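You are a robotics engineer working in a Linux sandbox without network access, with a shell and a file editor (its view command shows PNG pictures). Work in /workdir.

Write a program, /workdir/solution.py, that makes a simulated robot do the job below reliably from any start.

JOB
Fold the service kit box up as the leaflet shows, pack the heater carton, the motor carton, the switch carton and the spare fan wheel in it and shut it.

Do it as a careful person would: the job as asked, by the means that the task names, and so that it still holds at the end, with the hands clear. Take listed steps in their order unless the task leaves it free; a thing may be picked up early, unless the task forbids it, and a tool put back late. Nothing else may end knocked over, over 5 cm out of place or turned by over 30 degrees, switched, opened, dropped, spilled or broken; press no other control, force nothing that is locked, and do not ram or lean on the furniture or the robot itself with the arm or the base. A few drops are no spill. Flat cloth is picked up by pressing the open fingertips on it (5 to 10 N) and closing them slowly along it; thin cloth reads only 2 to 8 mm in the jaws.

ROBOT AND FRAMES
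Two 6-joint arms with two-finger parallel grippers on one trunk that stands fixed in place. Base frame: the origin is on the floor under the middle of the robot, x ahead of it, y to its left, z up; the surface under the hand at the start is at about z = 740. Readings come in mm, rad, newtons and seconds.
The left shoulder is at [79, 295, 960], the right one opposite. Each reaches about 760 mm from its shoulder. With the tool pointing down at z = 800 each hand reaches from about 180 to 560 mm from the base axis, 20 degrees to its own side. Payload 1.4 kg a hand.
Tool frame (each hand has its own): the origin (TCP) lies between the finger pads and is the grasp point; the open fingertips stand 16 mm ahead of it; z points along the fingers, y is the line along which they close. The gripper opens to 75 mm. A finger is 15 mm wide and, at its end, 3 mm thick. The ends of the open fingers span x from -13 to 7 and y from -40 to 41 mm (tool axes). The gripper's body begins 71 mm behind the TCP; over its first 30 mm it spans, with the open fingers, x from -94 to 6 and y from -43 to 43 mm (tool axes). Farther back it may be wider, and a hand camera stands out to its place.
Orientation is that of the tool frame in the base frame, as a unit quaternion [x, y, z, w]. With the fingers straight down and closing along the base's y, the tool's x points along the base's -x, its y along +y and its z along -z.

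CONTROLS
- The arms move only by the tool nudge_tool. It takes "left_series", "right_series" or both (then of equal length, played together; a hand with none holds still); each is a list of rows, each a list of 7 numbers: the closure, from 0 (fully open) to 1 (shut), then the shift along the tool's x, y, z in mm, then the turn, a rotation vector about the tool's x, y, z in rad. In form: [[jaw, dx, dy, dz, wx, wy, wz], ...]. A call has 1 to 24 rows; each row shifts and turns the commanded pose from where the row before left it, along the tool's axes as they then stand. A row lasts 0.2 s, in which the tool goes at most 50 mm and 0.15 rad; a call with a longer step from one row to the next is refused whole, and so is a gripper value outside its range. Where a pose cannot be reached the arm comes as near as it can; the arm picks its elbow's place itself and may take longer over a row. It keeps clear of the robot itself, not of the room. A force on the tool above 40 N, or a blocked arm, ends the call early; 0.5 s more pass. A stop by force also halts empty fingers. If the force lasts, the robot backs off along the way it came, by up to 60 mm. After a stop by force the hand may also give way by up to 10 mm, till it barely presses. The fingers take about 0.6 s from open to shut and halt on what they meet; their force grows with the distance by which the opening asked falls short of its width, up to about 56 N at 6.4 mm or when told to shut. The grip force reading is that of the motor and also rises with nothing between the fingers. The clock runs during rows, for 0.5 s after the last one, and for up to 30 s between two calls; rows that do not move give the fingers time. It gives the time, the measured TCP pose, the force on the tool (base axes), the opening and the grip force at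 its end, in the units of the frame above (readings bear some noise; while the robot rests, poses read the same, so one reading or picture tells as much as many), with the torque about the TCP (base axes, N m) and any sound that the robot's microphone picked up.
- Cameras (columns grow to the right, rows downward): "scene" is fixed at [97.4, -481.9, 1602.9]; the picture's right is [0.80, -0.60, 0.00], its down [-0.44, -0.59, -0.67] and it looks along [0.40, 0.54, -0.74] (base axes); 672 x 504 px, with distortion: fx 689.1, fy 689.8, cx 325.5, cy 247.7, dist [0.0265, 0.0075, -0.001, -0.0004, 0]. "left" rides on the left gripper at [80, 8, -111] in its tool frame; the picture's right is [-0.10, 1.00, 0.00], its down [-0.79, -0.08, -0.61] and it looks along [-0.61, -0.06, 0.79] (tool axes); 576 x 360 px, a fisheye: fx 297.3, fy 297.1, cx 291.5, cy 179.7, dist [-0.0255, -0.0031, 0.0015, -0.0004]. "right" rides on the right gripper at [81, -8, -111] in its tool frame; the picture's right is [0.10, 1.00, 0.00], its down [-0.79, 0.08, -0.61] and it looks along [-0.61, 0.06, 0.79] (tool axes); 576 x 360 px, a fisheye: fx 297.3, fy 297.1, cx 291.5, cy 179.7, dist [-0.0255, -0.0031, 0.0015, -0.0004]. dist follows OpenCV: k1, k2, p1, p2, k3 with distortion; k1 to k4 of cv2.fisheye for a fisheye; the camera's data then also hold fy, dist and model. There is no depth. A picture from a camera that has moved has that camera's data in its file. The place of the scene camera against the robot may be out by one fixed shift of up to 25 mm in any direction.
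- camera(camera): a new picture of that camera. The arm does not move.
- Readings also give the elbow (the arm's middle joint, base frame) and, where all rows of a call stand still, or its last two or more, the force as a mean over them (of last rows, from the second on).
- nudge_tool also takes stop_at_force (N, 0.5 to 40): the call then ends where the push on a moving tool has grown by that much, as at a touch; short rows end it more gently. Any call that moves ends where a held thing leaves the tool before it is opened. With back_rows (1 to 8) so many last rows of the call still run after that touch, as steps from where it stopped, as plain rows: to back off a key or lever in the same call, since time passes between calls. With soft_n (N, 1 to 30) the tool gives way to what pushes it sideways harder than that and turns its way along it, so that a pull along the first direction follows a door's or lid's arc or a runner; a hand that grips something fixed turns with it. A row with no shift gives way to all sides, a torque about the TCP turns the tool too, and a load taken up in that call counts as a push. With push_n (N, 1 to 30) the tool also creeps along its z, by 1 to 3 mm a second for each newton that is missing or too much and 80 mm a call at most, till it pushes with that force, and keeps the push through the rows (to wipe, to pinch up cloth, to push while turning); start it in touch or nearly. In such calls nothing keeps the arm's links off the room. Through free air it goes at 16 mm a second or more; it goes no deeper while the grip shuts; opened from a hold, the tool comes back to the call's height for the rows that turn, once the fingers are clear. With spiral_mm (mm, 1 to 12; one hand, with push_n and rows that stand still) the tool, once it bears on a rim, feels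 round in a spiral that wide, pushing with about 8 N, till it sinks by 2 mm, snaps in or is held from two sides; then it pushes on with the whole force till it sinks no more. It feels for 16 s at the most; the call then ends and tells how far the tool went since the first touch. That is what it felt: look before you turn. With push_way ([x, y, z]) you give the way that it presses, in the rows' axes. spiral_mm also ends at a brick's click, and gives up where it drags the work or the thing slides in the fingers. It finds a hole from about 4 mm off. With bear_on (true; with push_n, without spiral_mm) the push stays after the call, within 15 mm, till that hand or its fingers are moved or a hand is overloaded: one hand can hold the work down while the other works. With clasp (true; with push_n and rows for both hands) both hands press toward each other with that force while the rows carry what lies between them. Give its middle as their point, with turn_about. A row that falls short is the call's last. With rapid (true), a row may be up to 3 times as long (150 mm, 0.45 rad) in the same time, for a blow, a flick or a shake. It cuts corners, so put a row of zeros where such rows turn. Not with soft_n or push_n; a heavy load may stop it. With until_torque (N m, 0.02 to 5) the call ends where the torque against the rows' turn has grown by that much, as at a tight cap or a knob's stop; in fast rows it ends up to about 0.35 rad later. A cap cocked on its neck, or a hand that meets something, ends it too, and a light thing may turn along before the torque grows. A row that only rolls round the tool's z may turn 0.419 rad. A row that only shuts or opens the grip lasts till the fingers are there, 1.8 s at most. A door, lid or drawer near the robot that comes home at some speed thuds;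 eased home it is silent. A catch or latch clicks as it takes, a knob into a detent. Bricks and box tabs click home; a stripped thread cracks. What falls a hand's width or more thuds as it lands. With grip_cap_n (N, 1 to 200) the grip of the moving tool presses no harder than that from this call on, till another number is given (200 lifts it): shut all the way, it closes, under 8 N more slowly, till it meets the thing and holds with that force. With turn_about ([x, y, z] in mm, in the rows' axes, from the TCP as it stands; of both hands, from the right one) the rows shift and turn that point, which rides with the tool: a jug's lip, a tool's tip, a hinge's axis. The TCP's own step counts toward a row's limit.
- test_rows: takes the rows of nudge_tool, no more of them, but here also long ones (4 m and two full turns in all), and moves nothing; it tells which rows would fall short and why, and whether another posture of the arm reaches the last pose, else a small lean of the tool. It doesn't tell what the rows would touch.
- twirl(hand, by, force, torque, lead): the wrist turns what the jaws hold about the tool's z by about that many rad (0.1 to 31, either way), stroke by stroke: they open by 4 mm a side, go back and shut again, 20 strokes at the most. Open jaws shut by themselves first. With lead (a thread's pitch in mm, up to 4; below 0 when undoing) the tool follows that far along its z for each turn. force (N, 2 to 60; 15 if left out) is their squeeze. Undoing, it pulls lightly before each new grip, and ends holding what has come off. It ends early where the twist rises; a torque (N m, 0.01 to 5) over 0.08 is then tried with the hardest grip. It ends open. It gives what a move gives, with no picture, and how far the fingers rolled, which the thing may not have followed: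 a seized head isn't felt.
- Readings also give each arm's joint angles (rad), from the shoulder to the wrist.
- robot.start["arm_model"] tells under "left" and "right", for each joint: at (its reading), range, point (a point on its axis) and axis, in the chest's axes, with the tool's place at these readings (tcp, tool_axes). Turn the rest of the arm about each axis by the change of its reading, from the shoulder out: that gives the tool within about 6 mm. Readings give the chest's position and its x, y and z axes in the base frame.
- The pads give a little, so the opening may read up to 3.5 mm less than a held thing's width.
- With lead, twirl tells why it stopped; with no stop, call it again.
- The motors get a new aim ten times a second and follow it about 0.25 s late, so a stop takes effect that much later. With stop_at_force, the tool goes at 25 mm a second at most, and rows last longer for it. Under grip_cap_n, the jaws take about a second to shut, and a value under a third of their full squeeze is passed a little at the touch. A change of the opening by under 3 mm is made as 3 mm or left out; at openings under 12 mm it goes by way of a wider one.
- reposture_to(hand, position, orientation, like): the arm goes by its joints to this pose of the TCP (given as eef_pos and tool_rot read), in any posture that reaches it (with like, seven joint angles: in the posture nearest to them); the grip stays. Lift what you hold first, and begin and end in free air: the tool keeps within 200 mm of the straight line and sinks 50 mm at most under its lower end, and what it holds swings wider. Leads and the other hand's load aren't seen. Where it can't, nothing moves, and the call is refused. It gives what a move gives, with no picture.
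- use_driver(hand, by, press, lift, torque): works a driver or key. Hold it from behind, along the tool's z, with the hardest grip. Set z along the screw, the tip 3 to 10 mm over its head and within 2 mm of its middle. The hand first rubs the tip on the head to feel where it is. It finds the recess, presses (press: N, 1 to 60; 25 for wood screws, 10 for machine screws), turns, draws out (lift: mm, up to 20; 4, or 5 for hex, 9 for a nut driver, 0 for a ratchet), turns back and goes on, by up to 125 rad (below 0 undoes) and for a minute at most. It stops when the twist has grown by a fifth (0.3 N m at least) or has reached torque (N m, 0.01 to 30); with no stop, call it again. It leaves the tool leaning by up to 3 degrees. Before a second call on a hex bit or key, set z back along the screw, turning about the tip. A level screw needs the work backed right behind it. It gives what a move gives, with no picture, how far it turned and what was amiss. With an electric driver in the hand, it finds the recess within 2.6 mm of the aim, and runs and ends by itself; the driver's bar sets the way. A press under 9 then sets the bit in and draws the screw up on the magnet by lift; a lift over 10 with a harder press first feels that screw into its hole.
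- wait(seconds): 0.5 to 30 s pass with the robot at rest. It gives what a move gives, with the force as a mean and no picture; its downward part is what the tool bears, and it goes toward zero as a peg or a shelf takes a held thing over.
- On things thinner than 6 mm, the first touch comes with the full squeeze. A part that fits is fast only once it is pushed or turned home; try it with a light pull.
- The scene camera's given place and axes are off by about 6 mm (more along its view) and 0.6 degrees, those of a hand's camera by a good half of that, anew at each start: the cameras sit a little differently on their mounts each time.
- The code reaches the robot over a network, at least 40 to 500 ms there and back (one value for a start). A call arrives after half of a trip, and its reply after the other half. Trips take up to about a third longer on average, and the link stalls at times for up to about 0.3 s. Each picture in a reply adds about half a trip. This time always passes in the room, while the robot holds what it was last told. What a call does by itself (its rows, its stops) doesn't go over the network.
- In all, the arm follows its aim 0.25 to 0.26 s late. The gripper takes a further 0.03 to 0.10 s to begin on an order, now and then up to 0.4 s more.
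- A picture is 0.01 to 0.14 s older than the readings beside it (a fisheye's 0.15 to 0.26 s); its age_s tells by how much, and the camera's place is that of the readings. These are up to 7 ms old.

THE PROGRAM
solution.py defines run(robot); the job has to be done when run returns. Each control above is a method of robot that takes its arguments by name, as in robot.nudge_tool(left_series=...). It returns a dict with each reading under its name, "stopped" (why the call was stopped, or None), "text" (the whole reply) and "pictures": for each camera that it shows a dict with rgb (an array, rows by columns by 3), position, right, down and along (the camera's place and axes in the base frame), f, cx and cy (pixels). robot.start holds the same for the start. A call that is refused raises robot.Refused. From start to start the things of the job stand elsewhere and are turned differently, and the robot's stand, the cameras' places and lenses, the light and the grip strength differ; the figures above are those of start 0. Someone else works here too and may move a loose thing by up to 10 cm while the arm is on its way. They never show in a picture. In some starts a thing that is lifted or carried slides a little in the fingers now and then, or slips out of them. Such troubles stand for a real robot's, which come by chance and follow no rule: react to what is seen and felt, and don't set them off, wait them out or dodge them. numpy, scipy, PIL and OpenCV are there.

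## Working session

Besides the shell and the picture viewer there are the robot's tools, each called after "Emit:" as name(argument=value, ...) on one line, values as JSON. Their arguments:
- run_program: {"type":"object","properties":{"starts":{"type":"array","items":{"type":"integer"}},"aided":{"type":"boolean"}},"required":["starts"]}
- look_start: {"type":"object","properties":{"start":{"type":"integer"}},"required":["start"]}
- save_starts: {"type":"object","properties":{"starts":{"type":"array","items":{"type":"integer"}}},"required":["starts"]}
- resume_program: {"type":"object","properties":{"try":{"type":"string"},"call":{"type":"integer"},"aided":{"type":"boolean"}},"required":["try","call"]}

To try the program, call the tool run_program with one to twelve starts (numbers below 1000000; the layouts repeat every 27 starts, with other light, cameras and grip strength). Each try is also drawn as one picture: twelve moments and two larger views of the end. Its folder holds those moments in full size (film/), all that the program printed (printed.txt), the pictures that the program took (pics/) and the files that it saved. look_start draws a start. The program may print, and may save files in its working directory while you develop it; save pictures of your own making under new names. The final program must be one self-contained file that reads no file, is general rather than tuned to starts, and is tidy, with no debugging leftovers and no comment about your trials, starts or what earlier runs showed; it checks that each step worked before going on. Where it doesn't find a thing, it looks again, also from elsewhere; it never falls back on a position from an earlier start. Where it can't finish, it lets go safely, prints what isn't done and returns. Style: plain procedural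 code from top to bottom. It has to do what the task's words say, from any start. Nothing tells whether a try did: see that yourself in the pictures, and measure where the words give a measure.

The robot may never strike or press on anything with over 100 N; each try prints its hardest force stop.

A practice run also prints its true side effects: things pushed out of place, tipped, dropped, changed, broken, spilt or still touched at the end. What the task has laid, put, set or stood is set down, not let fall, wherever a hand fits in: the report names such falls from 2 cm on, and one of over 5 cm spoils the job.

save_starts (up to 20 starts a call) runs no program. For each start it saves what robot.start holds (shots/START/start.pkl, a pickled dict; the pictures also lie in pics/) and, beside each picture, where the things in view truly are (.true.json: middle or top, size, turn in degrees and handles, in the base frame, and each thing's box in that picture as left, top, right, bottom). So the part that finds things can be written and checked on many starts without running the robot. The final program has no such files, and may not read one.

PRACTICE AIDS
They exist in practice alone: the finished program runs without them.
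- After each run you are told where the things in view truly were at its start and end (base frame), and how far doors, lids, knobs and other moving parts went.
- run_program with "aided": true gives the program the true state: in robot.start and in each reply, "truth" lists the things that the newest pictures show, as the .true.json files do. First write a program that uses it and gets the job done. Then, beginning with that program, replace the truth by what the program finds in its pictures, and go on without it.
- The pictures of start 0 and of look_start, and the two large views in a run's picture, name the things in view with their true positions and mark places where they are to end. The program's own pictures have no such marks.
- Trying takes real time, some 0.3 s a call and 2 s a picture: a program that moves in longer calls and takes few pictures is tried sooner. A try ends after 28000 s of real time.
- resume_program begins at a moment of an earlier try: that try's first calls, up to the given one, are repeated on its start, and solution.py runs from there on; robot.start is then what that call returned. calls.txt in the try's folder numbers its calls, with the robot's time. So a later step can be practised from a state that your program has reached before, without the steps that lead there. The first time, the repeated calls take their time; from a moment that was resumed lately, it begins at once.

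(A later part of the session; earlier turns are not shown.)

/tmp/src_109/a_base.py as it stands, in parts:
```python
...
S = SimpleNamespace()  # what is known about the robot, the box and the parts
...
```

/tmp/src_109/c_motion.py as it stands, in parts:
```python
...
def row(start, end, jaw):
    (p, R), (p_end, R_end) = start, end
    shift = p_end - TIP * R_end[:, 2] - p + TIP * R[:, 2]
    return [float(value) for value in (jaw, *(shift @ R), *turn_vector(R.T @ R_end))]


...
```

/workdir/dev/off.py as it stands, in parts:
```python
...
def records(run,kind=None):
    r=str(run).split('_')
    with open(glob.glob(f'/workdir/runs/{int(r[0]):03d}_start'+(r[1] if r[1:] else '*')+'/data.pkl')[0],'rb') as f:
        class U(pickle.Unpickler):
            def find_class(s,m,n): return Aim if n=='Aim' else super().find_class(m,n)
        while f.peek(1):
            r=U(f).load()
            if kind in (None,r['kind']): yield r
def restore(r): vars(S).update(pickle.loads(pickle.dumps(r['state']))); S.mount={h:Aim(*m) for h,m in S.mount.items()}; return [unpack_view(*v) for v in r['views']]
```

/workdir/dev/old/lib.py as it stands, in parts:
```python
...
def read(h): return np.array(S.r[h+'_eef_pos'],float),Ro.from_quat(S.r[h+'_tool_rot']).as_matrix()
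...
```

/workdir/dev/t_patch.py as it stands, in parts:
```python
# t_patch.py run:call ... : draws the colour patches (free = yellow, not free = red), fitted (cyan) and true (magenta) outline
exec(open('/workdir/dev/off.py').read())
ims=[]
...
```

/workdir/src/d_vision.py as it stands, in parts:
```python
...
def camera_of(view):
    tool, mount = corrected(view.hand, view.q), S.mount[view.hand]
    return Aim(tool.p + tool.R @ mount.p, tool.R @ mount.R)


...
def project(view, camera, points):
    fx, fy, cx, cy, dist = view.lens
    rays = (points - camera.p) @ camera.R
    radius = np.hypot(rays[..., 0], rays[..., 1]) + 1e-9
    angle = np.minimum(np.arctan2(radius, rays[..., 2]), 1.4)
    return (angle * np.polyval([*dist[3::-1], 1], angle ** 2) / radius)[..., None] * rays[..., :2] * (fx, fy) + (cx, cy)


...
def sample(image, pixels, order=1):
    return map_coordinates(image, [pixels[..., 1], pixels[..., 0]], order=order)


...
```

View /workdir/v/s.png

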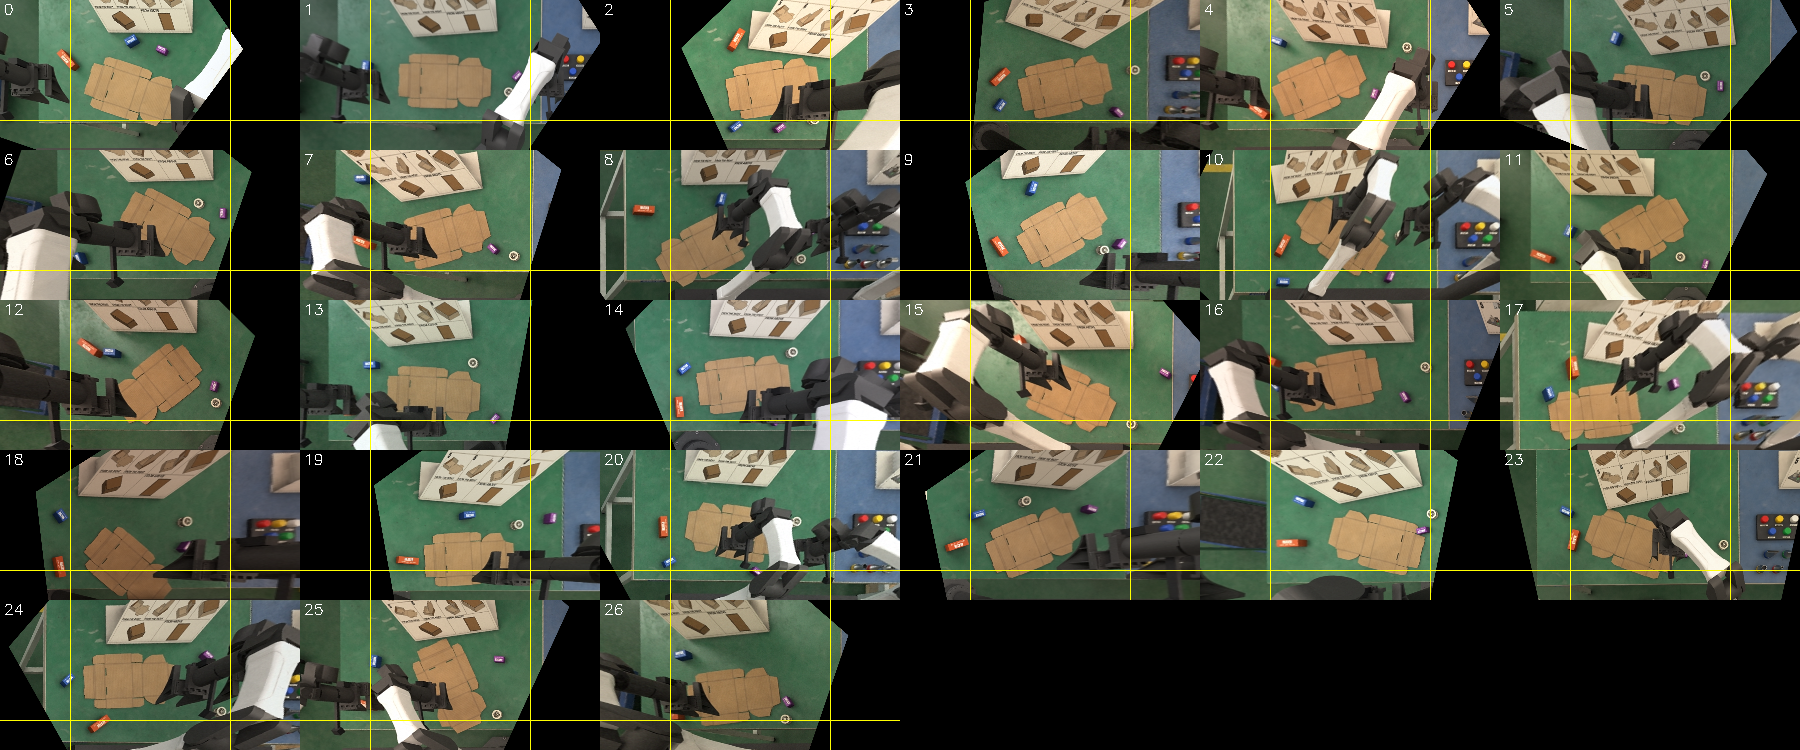

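```bash
cd /workdir && cat > dev/t_table.py <<'P'
exec(open('/workdir/dev/off.py').read())
xs=np.arange(750,200,-4.);ys=np.arange(700,-700,-4.)
X,Y=np.meshgrid(xs,ys,indexing='ij');P=np.dstack([X,Y,0*X+740])
rows=[]
for run in sys.argv[1:]:
    r=next(records(run,'part')); vs=restore(r); v=vs[0]; row=[]
    px=project(v,camera_of(v),P)
    row.append(np.dstack([sample(v.image[...,c],px) for c in (2,1,0)]).astype(np.uint8))
    row.append(cv2.applyColorMap(np.uint8(np.clip(-sample(v.warm,px)*300,0,255)),cv2.COLORMAP_JET))
    px=project(vs[1],camera_of(vs[1]),P)
    row.append(cv2.applyColorMap(np.uint8(np.clip(-sample(vs[1].warm,px)*300,0,255)),cv2.COLORMAP_JET))
    if 'table_map' in globals():
        S.first_views=vs; row.append(np.uint8(np.dstack([table_map(P.reshape(-1,3)).reshape(X.shape)*255]*3)))
    cv2.putText(row[0],run,(3,14),0,.5,(255,255,255),1); rows.append(np.hstack(row))
cv2.imwrite('/workdir/v/s.png',np.vstack(rows))
P
python3 dev/t_table.py 113_9 113_12 113_16 113_1 109_2 109_14 104_25 104_8 101_0
```

```text
(no output)
```

View /workdir/v/s.png

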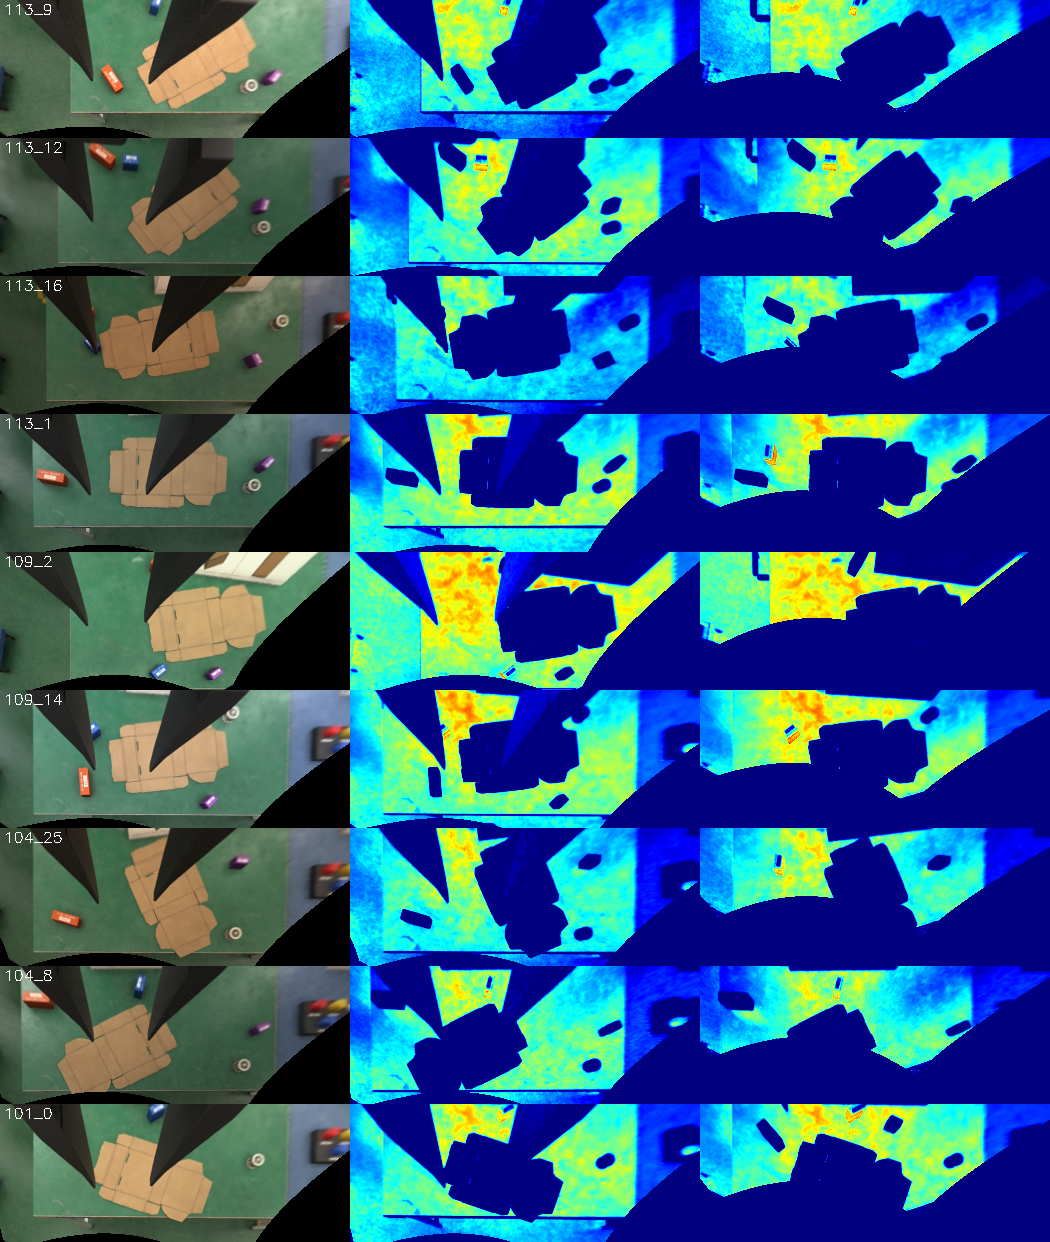

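```bash
cd /workdir; wc -l src/*.py; grep -n "^def " src/f_pack.py src/d_vision.py; cat src/f_pack.py
```

```text
  185 src/a_base.py
  106 src/b_box.py
  266 src/c_motion.py
  552 src/d_vision.py
  513 src/e_fold.py
  318 src/f_pack.py
   95 src/g_run.py
 2035 total
src/f_pack.py:3:def grips(name):
src/f_pack.py:14:def grip_aim(pose, grip, width):
src/f_pack.py:19:def carry_options(name, goals, packing=False):
src/f_pack.py:33:def set_down(hand):
src/f_pack.py:43:def take_up(name, option):
src/f_pack.py:58:def carry(name, option, packing=False):
src/f_pack.py:86:def rake(name, tried):
src/f_pack.py:112:def gap_to_blank(points):
src/f_pack.py:122:def park(name, tried):
src/f_pack.py:138:def handle(task, name, done, act):
src/f_pack.py:144:def clear_table():
src/f_pack.py:149:def in_tray(points, margin=0):
src/f_pack.py:156:def free_places(name):
src/f_pack.py:171:def pack(name, tried):
src/f_pack.py:183:def leaning(lean, side):
src/f_pack.py:188:def fork_aim(side, width):
src/f_pack.py:193:def horn_aim(side, y, height, push=0):
src/f_pack.py:200:def flap_aim(R0, back, lid, flap, width):
src/f_pack.py:205:def lid_aim(side, back, lid, lean, reach=50, load=1, more=0, gap=0, stop=0):
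src/f_pack.py:217:def lift_lid(tried):
src/f_pack.py:247:def swing_lid_over(tried):
src/f_pack.py:269:def tuck_flap(tried):
src/f_pack.py:297:def press_lid(side):
src/f_pack.py:306:def shut_lid(tried):
src/f_pack.py:315:def is_shut():
src/d_vision.py:3:def given_mount(hand):
src/d_vision.py:10:def ramp(values, low, high):
src/d_vision.py:14:def as_view(hand, q, picture):
src/d_vision.py:26:def snap(hand):
src/d_vision.py:31:def camera_of(view):
src/d_vision.py:36:def nudged(camera, change):
src/d_vision.py:40:def project(view, camera, points):
src/d_vision.py:48:def rays_through(view, pixels):
src/d_vision.py:57:def seen_at(view, pixels, height):
src/d_vision.py:63:def sample(image, pixels, order=1):
src/d_vision.py:67:def solve(residuals, x, prior, spread, weights, tolerance, rounds=3):
src/d_vision.py:77:def strongest(strength, offsets, least):
src/d_vision.py:83:def finger_outline():
src/d_vision.py:98:def image_normals(view, camera, points, tangents, outward):
src/d_vision.py:105:def fit_mount(views):
src/d_vision.py:130:def card_model():
src/d_vision.py:155:def family(names):
src/d_vision.py:163:def loose_hinges():
src/d_vision.py:167:def placed(pose, angles):
src/d_vision.py:174:def carried_by(places, panel, points):
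src/d_vision.py:178:def visible_rims(view, camera, places, chosen):
src/d_vision.py:201:def rim_strength(view, pixels, normals, backed, offsets):
src/d_vision.py:214:def agreement(views, cameras, pose, angles, chosen):
src/d_vision.py:228:def refine(views, cameras, pose, angles, reaches, chosen, slack=1):
src/d_vision.py:260:def search_poses(views, centre, spans, steps):
src/d_vision.py:276:def rest_angles(name):
src/d_vision.py:288:def fit_box(views, pose, unsure):
src/d_vision.py:304:def see_box(views, unsure=()):
src/d_vision.py:319:def look(hand, unsure=()):
src/d_vision.py:328:def review(unsure=()):
src/d_vision.py:337:def colour_patches(name, view):
src/d_vision.py:355:def part_corners(name, size, pose):
src/d_vision.py:362:def fit_part(name, size, view, pixels, free, foot):
src/d_vision.py:407:def sight_part(name, views, foot=None):
src/d_vision.py:423:def see_part(name, views):
src/d_vision.py:434:def table_is_free(points):
src/d_vision.py:442:def scan_table(shift=0):
src/d_vision.py:455:def find_part(name):
src/d_vision.py:464:def fit_blank(view, poses):
src/d_vision.py:475:def find_blank():
src/d_vision.py:488:def sight_blank(hand):
src/d_vision.py:512:def calibrate():
src/d_vision.py:540:def survey():
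# ---------------------------------------------------------------- moving the parts

def grips(name):
    """Ways to take a part: height of the TCP over its foot and tool axes in its frame, width, penalty."""
    length, width, height = S.sizes[name]
    for heading in range(0, 360, 30 if name == WHEEL else 180 if length > 60 else 90):
        lengthwise = heading % 180 == 90
        for pitch in range(-60, 61, 15):
            R = turn(UP, heading) @ turn(EY, pitch) @ frame(-UP, EX)
            lowest = min((R @ [x, 0, TIP])[2] for x in (-7, 5))
            yield (max(.35 * height - 2, 4) - lowest, R), length if lengthwise else width, abs(pitch) / 300 + .03 * lengthwise


def grip_aim(pose, grip, width):
    R = turn(UP, pose[3]) @ grip[1]
    return Aim(pose[:3] + UP * grip[0] + TIP * R[:, 2], R, min(75, width))


def carry_options(name, goals, packing=False):
    """`goals` are poses with a penalty each. In the tray there is room for the fingers only along its y."""
    pose, candidates = S.parts[name], []
    for hand, (grip, width, penalty) in itertools.product(HANDS, grips(name)):
        take = grip_aim(pose, grip, width + (12 if in_tray(pose[None, :3]) else 30))
        if freedom(hand, take) > .06 and card_gap(hand_points(*take[:3])) > 0:
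            for goal, cost in goals:
                put = grip_aim(goal, grip, width + (6 if packing else 20))
                if not packing or abs(to_box(put).R[1, 1]) > .9:
                    candidates.append((hand, [clear_of(take, 45, 35), take, clear_of(put, 80), put], penalty + cost,
                                       (grip, width, goal)))
    return ranked(candidates, list(PARTS) * packing + [name, 'floor'], gap=1 if packing else None)


def set_down(hand):
    """Lower what the hand carries until it rests on what is below, and let go."""
    here, held = actual(hand), S.carried[1]
    S.carried = None
    if opening(hand) > 10:
        drop = (here.p + held @ here.R.T)[:, 2].min() - TABLE
        go(hand, [clear_of(here, -drop)], step=6)
        set_jaws(hand, opening(hand) + 10)


def take_up(name, option):
    """Close in on a part, looking at it on the way, and grip it gently."""
    hand, grip, take, lead = option.hand, option.shape[0], option.aims[1], 0
    travel(hand, option.aims[0])
    for up, back, allowed in ((18, 14, 20), (0, 0, 8)):
        if not see_part(name, [snap(hand)]):
            raise Trouble(f'the {name} is no longer there')
        planned, take = take, grip_aim(S.parts[name], grip, take.width)
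        if np.linalg.norm(take.p - planned.p) > allowed or freedom(hand, take) < 0:
            raise Trouble(f'the {name} has been moved')
        lead = follow(hand, [clear_of(take, up, back)], lead, step=10)
    set_jaws(hand, 0, 6, grip_cap_n=12)
    S.carried = hand, (part_points(name, S.parts.pop(name)) - take.p) @ take.R


def carry(name, option, packing=False):
    hand, (grip, width, goal) = option.hand, option.shape

    def check_grip():
        if abs(opening(hand) - width + 1.5) > 6:
            raise Trouble(f'the {name} is not in the fingers')

    take_up(name, option)
    check_grip()
    go(hand, [clear_of(actual(hand), 25, 10, 0)], step=10)
    check_grip()
    put = grip_aim(goal, grip, 0)
    travel(hand, clear_of(put, 62 if packing else 25, width=None), step=20)
    check_grip()
    if packing:
        held = actual(hand).p - put.p + goal[:3]
        merit, seen, _ = sight_part(name, [snap(hand)], held[2])
        slide = (seen[:3] - held) * (merit > .3) if merit else 0
        put = put._replace(p=put.p - np.clip(slide, -15, 15))
    trace(hand, [clear_of(put, height) for height in (45, 15, 0)[not packing:]], step=8)
    check_grip()
    S.carried, S.parts[name] = None, goal
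    set_jaws(hand, width + (6 if packing else 20))
    go(hand, [clear_of(S.aim[hand], 10, 15), clear_of(S.aim[hand], 55, 25)], step=10)
    see_part(name, [snap(hand)])
    finish(hand)


def rake(name, tried):
    """Draw a part nearer that is beyond the grip's reach, with the shut fingers hooked over its far edge."""
    def plan(hand, lean, roll):
        pose, half = S.parts[name], np.array(S.sizes[name]) / 2
        out = unit((pose[:3] - shoulder(hand)) * (1, 1, 0))
        edge = pose[:3] + out / abs(out @ turn(UP, pose[3]) / half).max() + UP * 2 * half[2]
        hook = Aim(edge + 9 * out - UP, pointing(hand, edge, lean, 0, roll), 0, -3 * UP)
        drawn = hook._replace(p=hook.p - 80 * out)
        return [clear_of(hook, 50, 35, 75), clear_of(hook, 16), hook, drawn, clear_of(drawn, 50)]

    shapes = itertools.product(HANDS, range(35, 71, 5), (90, -90))
    _, hand, aims, shape = choose(ranked(((shape[0], plan(*shape), shape[1] / 300, shape) for shape in shapes),
                                         [name], gap=10), tried // 2)
    travel(hand, aims[0])
    before = S.parts[name]
    if not see_part(name, [snap(hand)]) or np.linalg.norm((S.parts[name] - before)[:2]) > 30:
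        raise Trouble(f'the {name} has been moved')
    aims = plan(*shape)
    lead = trace(hand, [aims[0]._replace(width=0), aims[1]], step=10)
    follow(hand, aims[2:], lead * (1, 1, 0), step=6)
    S.parts[name][:2] += (aims[3].p - aims[2].p)[:2]
    go(hand, [clear_of(aims[4], back=35, width=75)])
    see_part(name, [snap(hand)])
    finish(hand)


def gap_to_blank(points):
    """Distance on the table from all that the flat blank covers on its way to the working place."""
    way = offset_to(work_pose(FOLDING))
    gaps = []
    for share in np.linspace(0, 1, 6):
        origin, axes = box_frame(S.pose + way * share)
        gaps += [outside(((points - origin) @ axes)[:, :2], panel.outline).min() for panel in PANELS.values()]
    return min(gaps)


def park(name, tried):
    """Set a part down on a free piece of the table beside the box, where it is easy to take again."""
    goals = []
    for x, y, heading in itertools.product(range(380, 601, 55), range(-450, 451, 50), range(0, 180, 45)):
        goal = np.array([x, y, TABLE, heading])
        points = part_points(name, goal)
        if abs(y) > 200 and table_is_free(points) and part_gap(points, [name]) > 38 and gap_to_blank(points) > 55:
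            cost = np.linalg.norm(goal[:2] - S.parts[name][:2]) / 3000 + abs(wrap(heading, 180)) / 900 + abs(x - 470) / 1500
            goals += [(goal, cost), (goal + (0, 0, 0, 180), cost)]
    options = carry_options(name, sorted(goals, key=lambda goal: goal[1])[:80])
    if not options and S.parts[name][0] > 560:
        rake(name, tried)
    else:
        carry(name, choose(options, tried // 2))


def handle(task, name, done, act):
    """Work on a part until the task is done, and look for it whenever it is lost from sight."""
    insist(task, lambda: name in S.parts and done(part_points(name, S.parts[name])),
           lambda tried: act(name, tried) if name in S.parts else find_part(name), 9)


def clear_table():
    for name in PARTS:
        handle(f'move the {name} out of the way', name, lambda points: gap_to_blank(points) > 40, park)


def in_tray(points, margin=0):
    """Whether points lie within the tray, clear of where the wings and the flap come down."""
    origin, axes = box_frame()
    x, y, _ = ((points - origin) @ axes).T
    return S.latched and abs(x).max() < 78 - margin and -50 + margin < y.min() and y.max() < 64 - margin


def free_places(name):
    """Poses on the tray's floor with room for a part and for the fingertips beside it, the best first."""
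    length, width, _ = S.sizes[name]
    places = []
    for x, y, heading in itertools.product(range(-60, 61, 4), range(-32, 49, 4), (0, 90)):
        pose = np.r_[in_box([x, y, CARD], np.eye(3)).p, S.pose[2] - 90 + heading]
        points, span = part_points(name, pose), (length if heading else width) / 2 + 7
        fingers = [in_box([x + along, y + across, 15], np.eye(3)).p for along in (-8, 8) for across in (-span, span)]
        gap = part_gap(np.vstack([points, fingers]), [name])
        if in_tray(points, 6) and gap > 1 and span < 38:
            away = np.subtract((x, y, heading), PARTS[name].place) * (1, 1, .3)
            places.append((np.linalg.norm(away) - 2.5 * min(gap, 7), pose))
    return [pose for _, pose in sorted(places, key=lambda place: place[0])]


def pack(name, tried):
    """Carry a part into the tray, or, if no grip suits both places, to where it can be gripped anew."""
    for place in free_places(name)[:12:3]:
        goals = [(place + (0, 0, 0, more), 0) for more in range(0, 360, 30 if name == WHEEL else 180)]
        options = carry_options(name, goals, packing=True)
        if options and options[0].score > -.1:
            return carry(name, choose(options, tried // 3), packing=True)
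    park(name, tried)


# ---------------------------------------------------------------- shutting the lid

def leaning(lean, side):
    """Fingers down, closing along the box's y, and leaning toward the lid."""
    return turn(EX, lean) @ turn(EY, side) @ frame(-UP, EX)


def fork_aim(side, width):
    """Open fingers astride the front wall: they keep the tray from sliding and tipping."""
    return in_box([0, -64.5, 38], leaning(30, side), width)


def horn_aim(side, y, height, push=0):
    """Shut fingers as a shoehorn that bends the flap in and leads it past the front wall."""
    R = leaning(24, side)
    p = np.array([0, y - 2.5, height - (SHUT_FINGERS @ R[2]).min()])
    return in_box(p, R, 0, EY * push if push else None, p + [0, -3, 18])


def flap_aim(R0, back, lid, flap, width):
    axes, shift = folded(bent({'back': back, 'lid': lid, 'flap': flap}))['flap']
    return in_box(shift + axes @ [0, 268, CARD / 2], axes @ turn(EX, -90) @ R0, width)


def lid_aim(side, back, lid, lean, reach=50, load=1, more=0, gap=0, stop=0):
    """One fingertip on the lid, `reach` from its crease; the other finger behind the back wall."""
    R, across = leaning(-lean, side), turn(EX, -lean) @ EY
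    push = load * (380 * np.radians(lid - .6 * max(0, lid - 25) + 7) + more) / reach + .01
    p, _, _, force, _ = to_box(push_aim('lid', {'back': back, 'lid': lid}, (0, 118 + reach), R, push, gap,
                                        one_finger(R, across)))
    behind = np.array([0, sin(back), -cos(back)])
    width = np.clip((2.5 - (p - PANELS['back'].hinge) @ behind) / (across @ behind), 45, 72)
    width = np.clip((p[2] - 9) / sin(lean), 0, width)  # the lower finger stays off the table
    return in_box(p + across * width / 2, R, width, force - EY * stop, p + across * width * stop / (push + stop))


def lift_lid(tried):
    """Lift the lid by its flap, so that it stays off the table and a finger gets under it."""
    def plan(R0):
        start = flap_aim(R0, S.angles['back'], S.angles['lid'], S.angles['flap'] + 5, 40)
        return [clear_of(start, back=60), start, flap_aim(R0, 52, 16, 40, 3)]

    _, hand, aims, R0 = choose(ranked((S.lid_hand, plan(R0), abs(lean) / 200, R0) for lean in range(-24, 25, 8)
                                      for R0 in (upright('flap', lean, 1), upright('flap', lean, -1))), tried // 2)
    travel(hand, aims[0])
    look(hand, ['flap'])
    go(hand, plan(R0)[:2], step=12)
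    set_jaws(hand, 0, 5, grip_cap_n=40)
    if not 1 < opening(hand) < 8:
        raise Trouble('the flap is not between the fingers')
    go(hand, [flap_aim(R0, *angles, 0) for angles in ((15, 4, 58), (30, 9, 52), (42, 13, 46), (52, 16, 40))],
       step=12, spin=.1)
    free = flap_aim(R0, 18, 7, 52, 34)
    go(hand, [flap_aim(R0, 38, 12, 50, 0), free._replace(width=0), free, free, clear_of(free, back=60)], step=12, spin=.1)
    S.angles.update(back=20, lid=5)
    look(hand, ['back', 'flap'])


# Back wall, lid, lean of the hand and its reach along the lid, on the way over the tray.
LID_WAY = ((32, 11, 50, 105), (48, 16, 48, 85), (54, 19, 44, 50), (66, 24, 42, 50), (78, 31, 40, 50),
           (87, 40, 40, 50), (89, 52, 38, 50), (89, 61, 36, 50))
# Place and push of the shoehorn, and the lid's angle and the extra torque on it, as the flap goes in.
TUCK_WAY = ((-72, 70, 1, 65, 0), (-60, 70, 3, 65, 0), (-50, 70, 4.5, 65, 0), (-49, 68, 4.5, 66, 30),
            (-49, 57, 4.5, 73, 130), (-50, 47, 4, 79, 260), (-53, 46, 2.5, 82, 380), (-55, 46, 1.5, 84, 450))


def swing_lid_over(tried):
    """Get a finger under the lid and swing it over until its flap hangs above the front wall."""
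    def plan(side):
        back, lid = S.angles['back'], S.angles['lid']
        way = [lid_aim(side, max(back, angles[0]), max(lid, angles[1]), *angles[2:])
               for angles in LID_WAY if angles[0] > back + 5]
        touch = lid_aim(side, back, lid, np.interp(back + lid, [40, 90], [52, 44]),
                        np.interp(back + lid, [40, 90], [112, 70]), load=0)
        start = Aim(touch.p + box_frame()[1] @ EY * 40, touch.R, touch.width)
        return [clear_of(start, 110), start, touch] + way

    _, hand, aims, side = choose(ranked((S.lid_hand, plan(side), abs(side) / 200, side)
                                        for side in (-20, -10, 0, 10, 20)), tried // 2)
    travel(hand, aims[0])
    go(hand, aims[1:2], step=12, grip_cap_n=200)
    go(hand, aims[2:5], step=8)
    for aim in aims[5:]:
        go(hand, [aim] * 2, step=8)
    S.angles.update(back=88, lid=61)
    return side


def tuck_flap(tried):
    """Swing the lid over with one hand, while the other steadies the tray and then leads the flap in."""
    front, back = other(S.lid_hand), S.lid_hand
    _, _, aims, side = choose(ranked(
        (front, [clear_of(fork_aim(side, 45), back=70), fork_aim(side, 45), horn_aim(side, -125, 80),
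                 horn_aim(side, -49, 46, 5)], abs(side) / 200, side) for side in (-20, -10, 0, 10, 20)))
    travel(front, aims[0])
    look(front)
    go(front, [fork_aim(side, 45)], step=10)
    trace(front, [fork_aim(side, 21)] * 2, step=8)
    if S.angles['back'] + S.angles['lid'] < 18:
        lift_lid(tried)
    lid_side = swing_lid_over(tried)
    go(front, [clear_of(S.aim[front], width=30), clear_of(S.aim[front], back=25, width=30), horn_aim(side, -125, 80)], step=8)
    go(back, [lid_aim(lid_side, 88, 65, 34)] * 2, step=8)
    S.angles.update(lid=66, flap=55)
    look(front)
    lead = follow(front, [horn_aim(side, -100, 70)], gain=.7, step=8)
    for y, height, push, lid, more in TUCK_WAY:
        horn = horn_aim(side, y, height, push)
        move({front: [horn._replace(p=horn.p + lead)] * 2,
              back: [lid_aim(lid_side, 88, lid, 34, more=more, stop=push / 3)] * 2}, step=6)
        lead = lead + .6 * (horn.p - actual(front).p)
    move({front: [horn_aim(side, -57, 52), horn_aim(side, -64, 64), horn_aim(side, -110, 80)],
          back: [lid_aim(lid_side, 88, 84, 32, more=300)] * 3}, step=6)
    press_lid(lid_side)


def press_lid(side):
    away = lid_aim(side, 89, 90, 28, load=0, gap=30)
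    go(S.lid_hand, [lid_aim(side, 89, 88, 28, more=200)] * 3, step=6)
    go(S.lid_hand, [lid_aim(side, 89, 90, 28, load=0), away, clear_of(away, 60)], step=6)
    S.angles.update(back=88, lid=90, flap=86)
    go_home(S.lid_hand)
    review(['back', 'lid'])


def shut_lid(tried):
    if S.angles['back'] + S.angles['lid'] < 155:
        return tuck_flap(tried)
    touch = lid_aim(0, S.angles['back'], S.angles['lid'], 30, load=0)
    travel(S.lid_hand, clear_of(touch, 80))
    go(S.lid_hand, [touch], step=8)
    press_lid(0)


def is_shut():
    return S.angles['back'] > 80 and S.angles['back'] + S.angles['lid'] > 172
```

```bash
cd /workdir; sed -n 330,552p src/d_vision.py; cat dev/t_pack.py; cat dev/t_table.py; cat src/g_run.py
```

```text
    for hand in HANDS:
        go_home(hand)
    see_box([snap(hand) for hand in HANDS], unsure)


# ---------------------------------------------------------------- seeing the parts

def colour_patches(name, view):
    """Outlines of the patches that have a part's colour, in pixels, and where along them table or card lies beyond.
    The wheel's white ring is sought at several levels of brightness."""
    blue = view.image[..., 2]
    glare = (view.warm < -.04) & (view.yellow > 0) & (blue > 80)
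    ground = (view.card + view.table > .5) | glare
    mask = PARTS[name].colour(view.warm, view.yellow) & (view.image.max(2) > 22)
    usual = np.median(blue[ground]) if ground.any() else 255
    open_air = cv2.dilate(cv2.erode(np.uint8(ground), np.ones((3, 3))), np.ones((11, 11)))
    for level in (1.2, 1.55, 1.9, 2.3) if name == WHEEL else (0,):
        patches = cv2.morphologyEx(np.uint8(mask & (blue > level * usual)), cv2.MORPH_CLOSE, np.ones((3, 3)))
        for contour in cv2.findContours(patches, cv2.RETR_EXTERNAL, cv2.CHAIN_APPROX_NONE)[0]:
            pixels = contour[::1 + len(contour) // 150, 0]
            free = open_air[pixels[:, 1], pixels[:, 0]] & ((pixels > 0) & (pixels < np.array(blue.shape[::-1]) - 1)).all(1)
            if free.sum() > 24 and cv2.contourArea(cv2.convexHull(contour)) > 80:
                yield pixels.astype(float), free > 0


def part_corners(name, size, pose):
    """The corners of a carton, or points round the wheel's top."""
    corners = ([(cos(a) / 2, sin(a) / 2, 1) for a in range(0, 360, 15)] if name == WHEEL else
               list(itertools.product((-.5, .5), (-.5, .5), (0, 1))))
    return np.multiply(corners, size) @ turn(UP, pose[3]).T + pose[:3]


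def fit_part(name, size, view, pixels, free, foot):
    """The pose of a part that accounts best for a patch, and the share of its outline that the patch bears out.
    They are compared on a screen that stands at the part and faces the camera."""
    eye, level = camera_of(view).p, foot + size[2] * (1 if name == WHEEL else .5)
    middle, _, heading = cv2.minAreaRect(np.float32(seen_at(view, pixels, level)))
    sight = np.r_[middle, level] - eye
    distance, screen = np.linalg.norm(sight), frame(sight, camera_of(view).R[:, 0])
    grain = distance / view.lens[0]
    tolerance = 1 + grain

    def on_screen(rays):
        return (rays @ screen)[:, :2] * distance / (rays @ screen)[:, 2:]

    def outline_of(pose):
        corners = on_screen(part_corners(name, size, pose) - eye)
        return corners[cv2.convexHull(np.float32(corners), returnPoints=False)[:, 0]]

    def beyond(pose):
        outline = outline_of(pose)
        edges = np.roll(outline, -1, 0) - outline
        normals = edges[:, ::-1] * (1, -1) / np.linalg.norm(edges, axis=1)[:, None]
        gaps = ((points[:, None] - outline) * normals).sum(2).max(1) + grain / 2
        return np.where(free, gaps, np.maximum(gaps, 0))

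    def merit(pose):
        outline, gaps = outline_of(pose), beyond(pose)
        rim = np.vstack([np.linspace(a, b, int(np.linalg.norm(b - a) / 3) + 1, endpoint=False)
                         for a, b in zip(outline, np.roll(outline, -1, 0))])
        borne = cdist(rim, points[free & (abs(gaps) < tolerance)]).min(1, initial=99) < 2 + tolerance
        doubt = grain * distance / -sight[2] / 12 + ((pose[2] - foot) / 25) ** 2
        return borne.mean() - 2 * (gaps > 2 * tolerance).mean() - doubt

    def fitted(pose, tolerances, give):
        for step in tolerances:
            pose = solve(beyond, pose, np.r_[pose[:2], foot, pose[3]], np.array([40, 40, give, 40]),
                         6 / len(points) / grain ** 2, step, 2)
        return pose

    points = on_screen(rays_through(view, pixels))
    starts = [np.r_[middle + shift * size[0] * turn(UP, angle)[:2, 0], foot, angle] for shift in (0, -.25, .25)
              for angle in ([0] if name == WHEEL else heading + np.arange(0, 180, 45))]
    pose = fitted(max((fitted(start, (10, 4), 1.) for start in starts), key=merit), (tolerance, tolerance / 2), 2.5)
    return merit(pose), np.r_[pose[:2], foot, pose[3]]


def sight_part(name, views, foot=None):
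    """The best sighting of a part in these pictures: merit, pose and size, as a carton may lie on its side."""
    length, width, height = PARTS[name].size
    sightings = [(0, None, None)]
    for view in views:
        for pixels, free in colour_patches(name, view):
            points = seen_at(view, pixels, (foot or TABLE) + height)
            middle, extent = points.mean(0), np.ptp(points, axis=0).max()
            if 150 < middle[0] < 900 and abs(middle[1]) < 700 and .5 * width < extent < length + 70:
                level = foot or TABLE + CARD * (card_gap(np.array([[*middle, TABLE + CARD]])) < 1)
                for size, doubt in [((length, width, height), 0), ((length, height, width), .15)][:1 + (name != WHEEL)]:
                    merit, pose = fit_part(name, size, view, pixels, free, level)
                    sightings.append((merit - doubt, pose, size))
    return max(sightings, key=lambda sighting: sighting[0])


def see_part(name, views):
    """Note where a part lies, or forget it if the pictures do not show it. Less is needed to see it in its old place."""
    merit, pose, size = sight_part(name, views)
    before = S.parts.pop(name, None)
    if merit > .35 or merit > .15 and before is not None and np.linalg.norm((pose - before)[:2]) < 25:
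        if before is not None:
            pose[3] = before[3] + wrap(pose[3] - before[3], 180) * (name != WHEEL)
        S.parts[name], S.sizes[name] = pose, size
    return name in S.parts


def table_is_free(points):
    """Whether the first pictures show bare table, or the blank on it, at and round these points."""
    ring = [(22 * cos(a), 22 * sin(a), 0) for a in range(0, 360, 45)]
    points = (points[points[:, 2] < TABLE + 1, None] + ring).reshape(-1, 3)
    return np.max([sample(view.table + view.card, project(view, camera_of(view), points))
                   for view in S.first_views], 0).min() > .5


def scan_table(shift=0):
    """Pictures of the whole table within reach."""
    views = []
    for hand in HANDS:
        go_home(other(hand))
        for x, lean in ((290, 0), (400, 27)):
            travel(hand, Aim(np.array([x + abs(shift) / 3, (230 + shift) * SIDE[hand], 975]),
                             turn(EY, -lean) @ frame(-UP, -EX), 75))
            views.append(snap(hand))
    go_home(HANDS[1])
    return views


def find_part(name):
    for shift in (0, 150, -130):
        if name in S.parts or see_part(name, scan_table(shift)):
            return
    raise Trouble(f'the {name} is nowhere to be seen')


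# ---------------------------------------------------------------- the first look round

def fit_blank(view, poses):
    """The camera's pose and that of the blank as one picture shows its flat panels, and how well it bears them out."""
    fits, flat = [], ~family([name for name in NAMES if S.angles[name]])
    for pose in poses:
        pose = search_poses([view], pose, (45, 45, 9), (5, 5, 3))[0]
        cameras, pose, _ = refine([view], [camera_of(view)], pose, S.angles, (20, 12, 6, 3, 2), flat, 8)
        found, missed = agreement([view], cameras, pose, S.angles, flat)
        fits.append((found - missed, cameras[0], pose))
    return max(fits, key=lambda fit: fit[0])


def find_blank():
    for shift in (0, -130, 150):
        views, fits = scan_table(shift), []
        for view in views:
            poses = search_poses([view], (460, 0, 0), (200, 340, 175), (20, 20, 10))
            turned = next(pose for pose in poses if abs(wrap(pose[2] - poses[0][2])) > 100)
            fits.append(fit_blank(view, [poses[0], turned]))
        merit, _, pose = max(fits, key=lambda fit: fit[0])
        if merit > 50:
            return pose, views
    raise GiveUp('the blank is nowhere to be seen')


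def sight_blank(hand):
    """Look at the blank from several postures: the joint readings, and the hand's true pose relative to the blank."""
    middle, views, sightings = in_box([0, 55, 0], np.eye(3)).p, [], []
    for lean, side, roll, height in ((10, 0, 0, 150), (30, 25, -60, 100), (5, -25, 60, 100), (35, -10, 20, 80)):
        p = middle + [0, 50 * SIDE[hand], height]
        R = pointing(hand, p, lean, side * SIDE[hand], roll * SIDE[hand])
        toward = unit((shoulder(hand) - p) * (1, 1, 0))
        travel(hand, max((Aim(p + toward * back, R, 75) for back in range(0, 240, 10)),
                         key=lambda aim: min(.15, freedom(hand, aim), (arm_gap(hand, aim) - 30) / 200)))
        views.append(snap(hand))
    go_home(hand)
    views.append(snap(hand))
    if not S.sightings:
        S.mount[hand] = fit_mount(views)
    for view in views:
        merit, camera, (x, y, heading) = fit_blank(view, [S.pose])
        R, axes = camera.R @ S.mount[hand].R.T, turn(UP, heading)
        if merit > 30:
            sightings.append((hand, view.q, (camera.p - R @ S.mount[hand].p - (x, y, TABLE)) @ axes, axes.T @ R))
    if len(sightings) < 3:
        raise Trouble('the blank was not seen well enough')
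    return sightings


def calibrate():
    """Find the errors of the arms' readings from all sightings of the blank, at each place where it has rested."""
    S.angles = {name: angle * (angle > 15) for name, angle in S.angles.items()}
    rests = S.sightings + [(S.pose, sight_blank('left') + sight_blank('right'))]

    def residuals(x):
        errors = dict(zip(HANDS, x[:18].reshape(2, 9)))
        parts = [x[:18] / np.tile([.012, .012, .012, .05, .05, .05, 12, 12, 5], 2)]
        for hand in HANDS:
            p, R = np.array([300, 330 * SIDE[hand], 914]), frame(-UP, -EX)
            parts.append((corrected(hand, inverse(hand, p, R)[0], errors[hand]).p - p) / 5)
        for pose, (_, sightings) in zip(x[18:].reshape(-1, 3), rests):
            origin, axes = np.r_[pose[:2], TABLE], turn(UP, pose[2])
            for hand, q, p, R in sightings:
                tool = corrected(hand, q, errors[hand])
                parts += [origin + axes @ p - tool.p, turn_vector(axes @ R @ tool.R.T) / .005]
        return np.concatenate(parts)

    start = least_squares(residuals, np.concatenate([np.zeros(18)] + [pose for pose, _ in rests]), x_scale='jac').x
    fit = least_squares(residuals, start, x_scale='jac', loss='soft_l1', f_scale=2)
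    if np.percentile(abs(fit.fun[-6 * len(rests[-1][1]):]), 82) > 3.5:
        raise Trouble('the sightings of the blank disagree')
    S.pose, S.errors, S.sightings = fit.x[-3:], dict(zip(HANDS, fit.x[:18].reshape(2, 9))), rests
    S.usual_errors = dict(S.errors)
    for hand in HANDS:
        S.aim[hand] = corrected(hand, inverse(hand, *S.sent[hand])[0])._replace(width=75)


def survey():
    def locate(_):
        S.pose, S.first_views = find_blank()
        calibrate()

    insist('measure the blank', lambda: S.sightings, locate, 3)
    S.mirror = -1 if sin(S.pose[2]) > 0 else 1
    S.lid_hand = 'right' if S.mirror > 0 else 'left'
    for name in PARTS:
        see_part(name, S.first_views)
    review()


exec(open('/workdir/dev/off.py').read())
def table_is_free(p): return p[:,0].min()>300 and p[:,0].max()<640
def choose(o,skip=0):
    if not o: raise Trouble('none')
    return o[0]
def carry(name,o,packing=False): out.append(f"{name[:2]}{'P' if packing else '>'+I(o.shape[2][[0,1,3]])}:{o.hand[0]}{o.score:.2f}"); S.parts[name]=o.shape[2]
class Done(Exception): pass
_rake=rake
def travel(hand,aim): raise Done(hand)
def rake(name,tried):
    global choose
    c=choose; got=[]
    def choose(o,skip=0): got.append(c(o)); return got[0]
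    try: _rake(name,tried)
    except Done: o=got[0]; S.parts[name][:2]+=(o.aims[3].p-o.aims[2].p)[:2]; out.append(f'{name[:2]} RAKE {o.shape} {o.score:.2f}')
    finally: choose=c
def back_off(): out.append('TROUBLE')
def review(*a): pass
for k in map(int,sys.argv[1:]) if sys.argv[1:] else range(27):
    layout(k); S.latched=False; out=[]; t=time.time()
    try:
        clear_table(); out.append('|')
        S.pose=work_pose(SHUTTING); S.latched=True; S.angles.update({n:89 for n in PANELS},back=4,lid=0,flap=60); S.angles.update(dict.fromkeys(WINGS,99))
        pack_parts()
    except GiveUp as e: out.append(f'GIVEUP {e}')
    print(k,*out,f'{time.time()-t:.0f}s',flush=True)
exec(open('/workdir/dev/off.py').read())
xs=np.arange(750,200,-4.);ys=np.arange(700,-700,-4.)
X,Y=np.meshgrid(xs,ys,indexing='ij');P=np.dstack([X,Y,0*X+740])
rows=[]
for run in sys.argv[1:]:
    r=next(records(run,'part')); vs=restore(r); v=vs[0]; row=[]
    px=project(v,camera_of(v),P)
    row.append(np.dstack([sample(v.image[...,c],px) for c in (2,1,0)]).astype(np.uint8))
    row.append(cv2.applyColorMap(np.uint8(np.clip(-sample(v.warm,px)*300,0,255)),cv2.COLORMAP_JET))
    px=project(vs[1],camera_of(vs[1]),P)
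    row.append(cv2.applyColorMap(np.uint8(np.clip(-sample(vs[1].warm,px)*300,0,255)),cv2.COLORMAP_JET))
    if 'table_map' in globals():
        S.first_views=vs; row.append(np.uint8(np.dstack([table_map(P.reshape(-1,3)).reshape(X.shape)*255]*3)))
    cv2.putText(row[0],run,(3,14),0,.5,(255,255,255),1); rows.append(np.hstack(row))
cv2.imwrite('/workdir/v/s.png',np.vstack(rows))
# ---------------------------------------------------------------- the job

def begin(robot):
    S.robot, S.reply, S.carried, S.clicked, S.latched = robot, robot.start, None, False, False
    S.errors, S.usual_errors, S.sightings = *({hand: np.zeros(9) for hand in HANDS} for _ in range(2)), []
    S.sent = {hand: reading(hand) for hand in HANDS}
    S.aim = {hand: actual(hand)._replace(width=75) for hand in HANDS}
    S.jaws = dict.fromkeys(HANDS, 0.)
    S.mount = {hand: given_mount(hand) for hand in HANDS}
    S.pose, S.place, S.mirror, S.angles = np.array([450., 0, -90]), None, 1, dict.fromkeys(PANELS, 0.)
    S.parts, S.sizes = {}, {name: part.size for name, part in PARTS.items()}


def raise_side(name, tried):
    ratchet(choose(scoop_options(name, (0, -35, 35), HANDS), tried), 60)


def raise_inner_wall(name, tried):
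    ratchet(choose(scoop_options(name, (0, -15, 15), HANDS, (42, 36)), tried), 22)


def raise_lid_panel(name, tried):
    offsets = (0, -35, 35) if name == 'flap' else (0, 14)
    ratchet(with_hold(scoop_options(name, offsets, [S.lid_hand]), TRAY_SPOTS, tried), 58)


def raise_first_side():
    """The first side is the handle by which the blank is brought to the working place."""
    scores = [max([-1] + [option.score for option in scoop_options(name, (0, -35, 35), HANDS)]) for name in SIDES]
    fold_to(SIDES[np.argmax(scores)], 52, raise_side)
    work_at(FOLDING, 15)
    insist('measure the blank at the working place', lambda: S.sightings[1:], lambda _: calibrate(), 3)


def fold_sides():
    fold_to('inner', 17, raise_inner_wall)  # later the ears would be in the gripper's way
    for name in SIDES:
        fold_to(name, 52, raise_side)
    for name in SIDES:
        fold_to(name, 69, crease_side, wanted=90)


def fold_ears():
    for name in BACK_EARS + FRONT_EARS:
        fold_to(name, 70, fold_ear)
    for name in SIDES:
        fold_to(name, 68, nudge_side, wanted=74)


def fold_front_wall():
    work_on_box('lock the front wall', lambda: S.latched, roll_front_wall)
    for name in BACK_EARS:
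        fold_to(name, 83, lambda name, tried: fold_ear(name, tried, 172), wanted=88)


def fold_back_wall():
    work_at(TIPPING, 15)
    work_on_box('fold the back wall', lambda: S.angles['back'] > 20, crease_back_wall)
    work_on_box('lay the lid flat', lambda: S.angles['back'] < 9, flatten_lid)


def fold_wings_and_flap():
    for name, place in zip(WINGS, (TIPPING, SHUTTING)):
        work_at(place, 15)
        fold_to(name, 52, raise_lid_panel)
        fold_to(name, 90, iron_wing)
    fold_to('flap', 52, raise_lid_panel)


def pack_parts():
    for name in PARTS:
        handle(f'pack the {name}', name, in_tray, pack)


def shut_box():
    centre_box(SHUTTING, 25)
    insist('shut the lid', is_shut, shut_lid, 5)


STEPS = (('find the blank and the parts', survey), ('clear the table round the blank', clear_table),
         ('raise the first side', raise_first_side), ('fold the sides', fold_sides), ('fold the ears', fold_ears),
         ('fold the front wall', fold_front_wall), ('fold the back wall', fold_back_wall),
         ('fold the wings and the flap', fold_wings_and_flap), ('pack the parts', pack_parts), ('shut the box', shut_box))


def run(robot):
    begin(robot)
    for index, (_, step) in enumerate(STEPS):
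        try:
            step()
        except (Trouble, GiveUp) as reason:
            back_off()
            print(f'Stopped ({reason}). Not done: ' + ', '.join(task for task, _ in STEPS[index:]) + '.')
            return
    print('The box is folded, packed and shut.')
```

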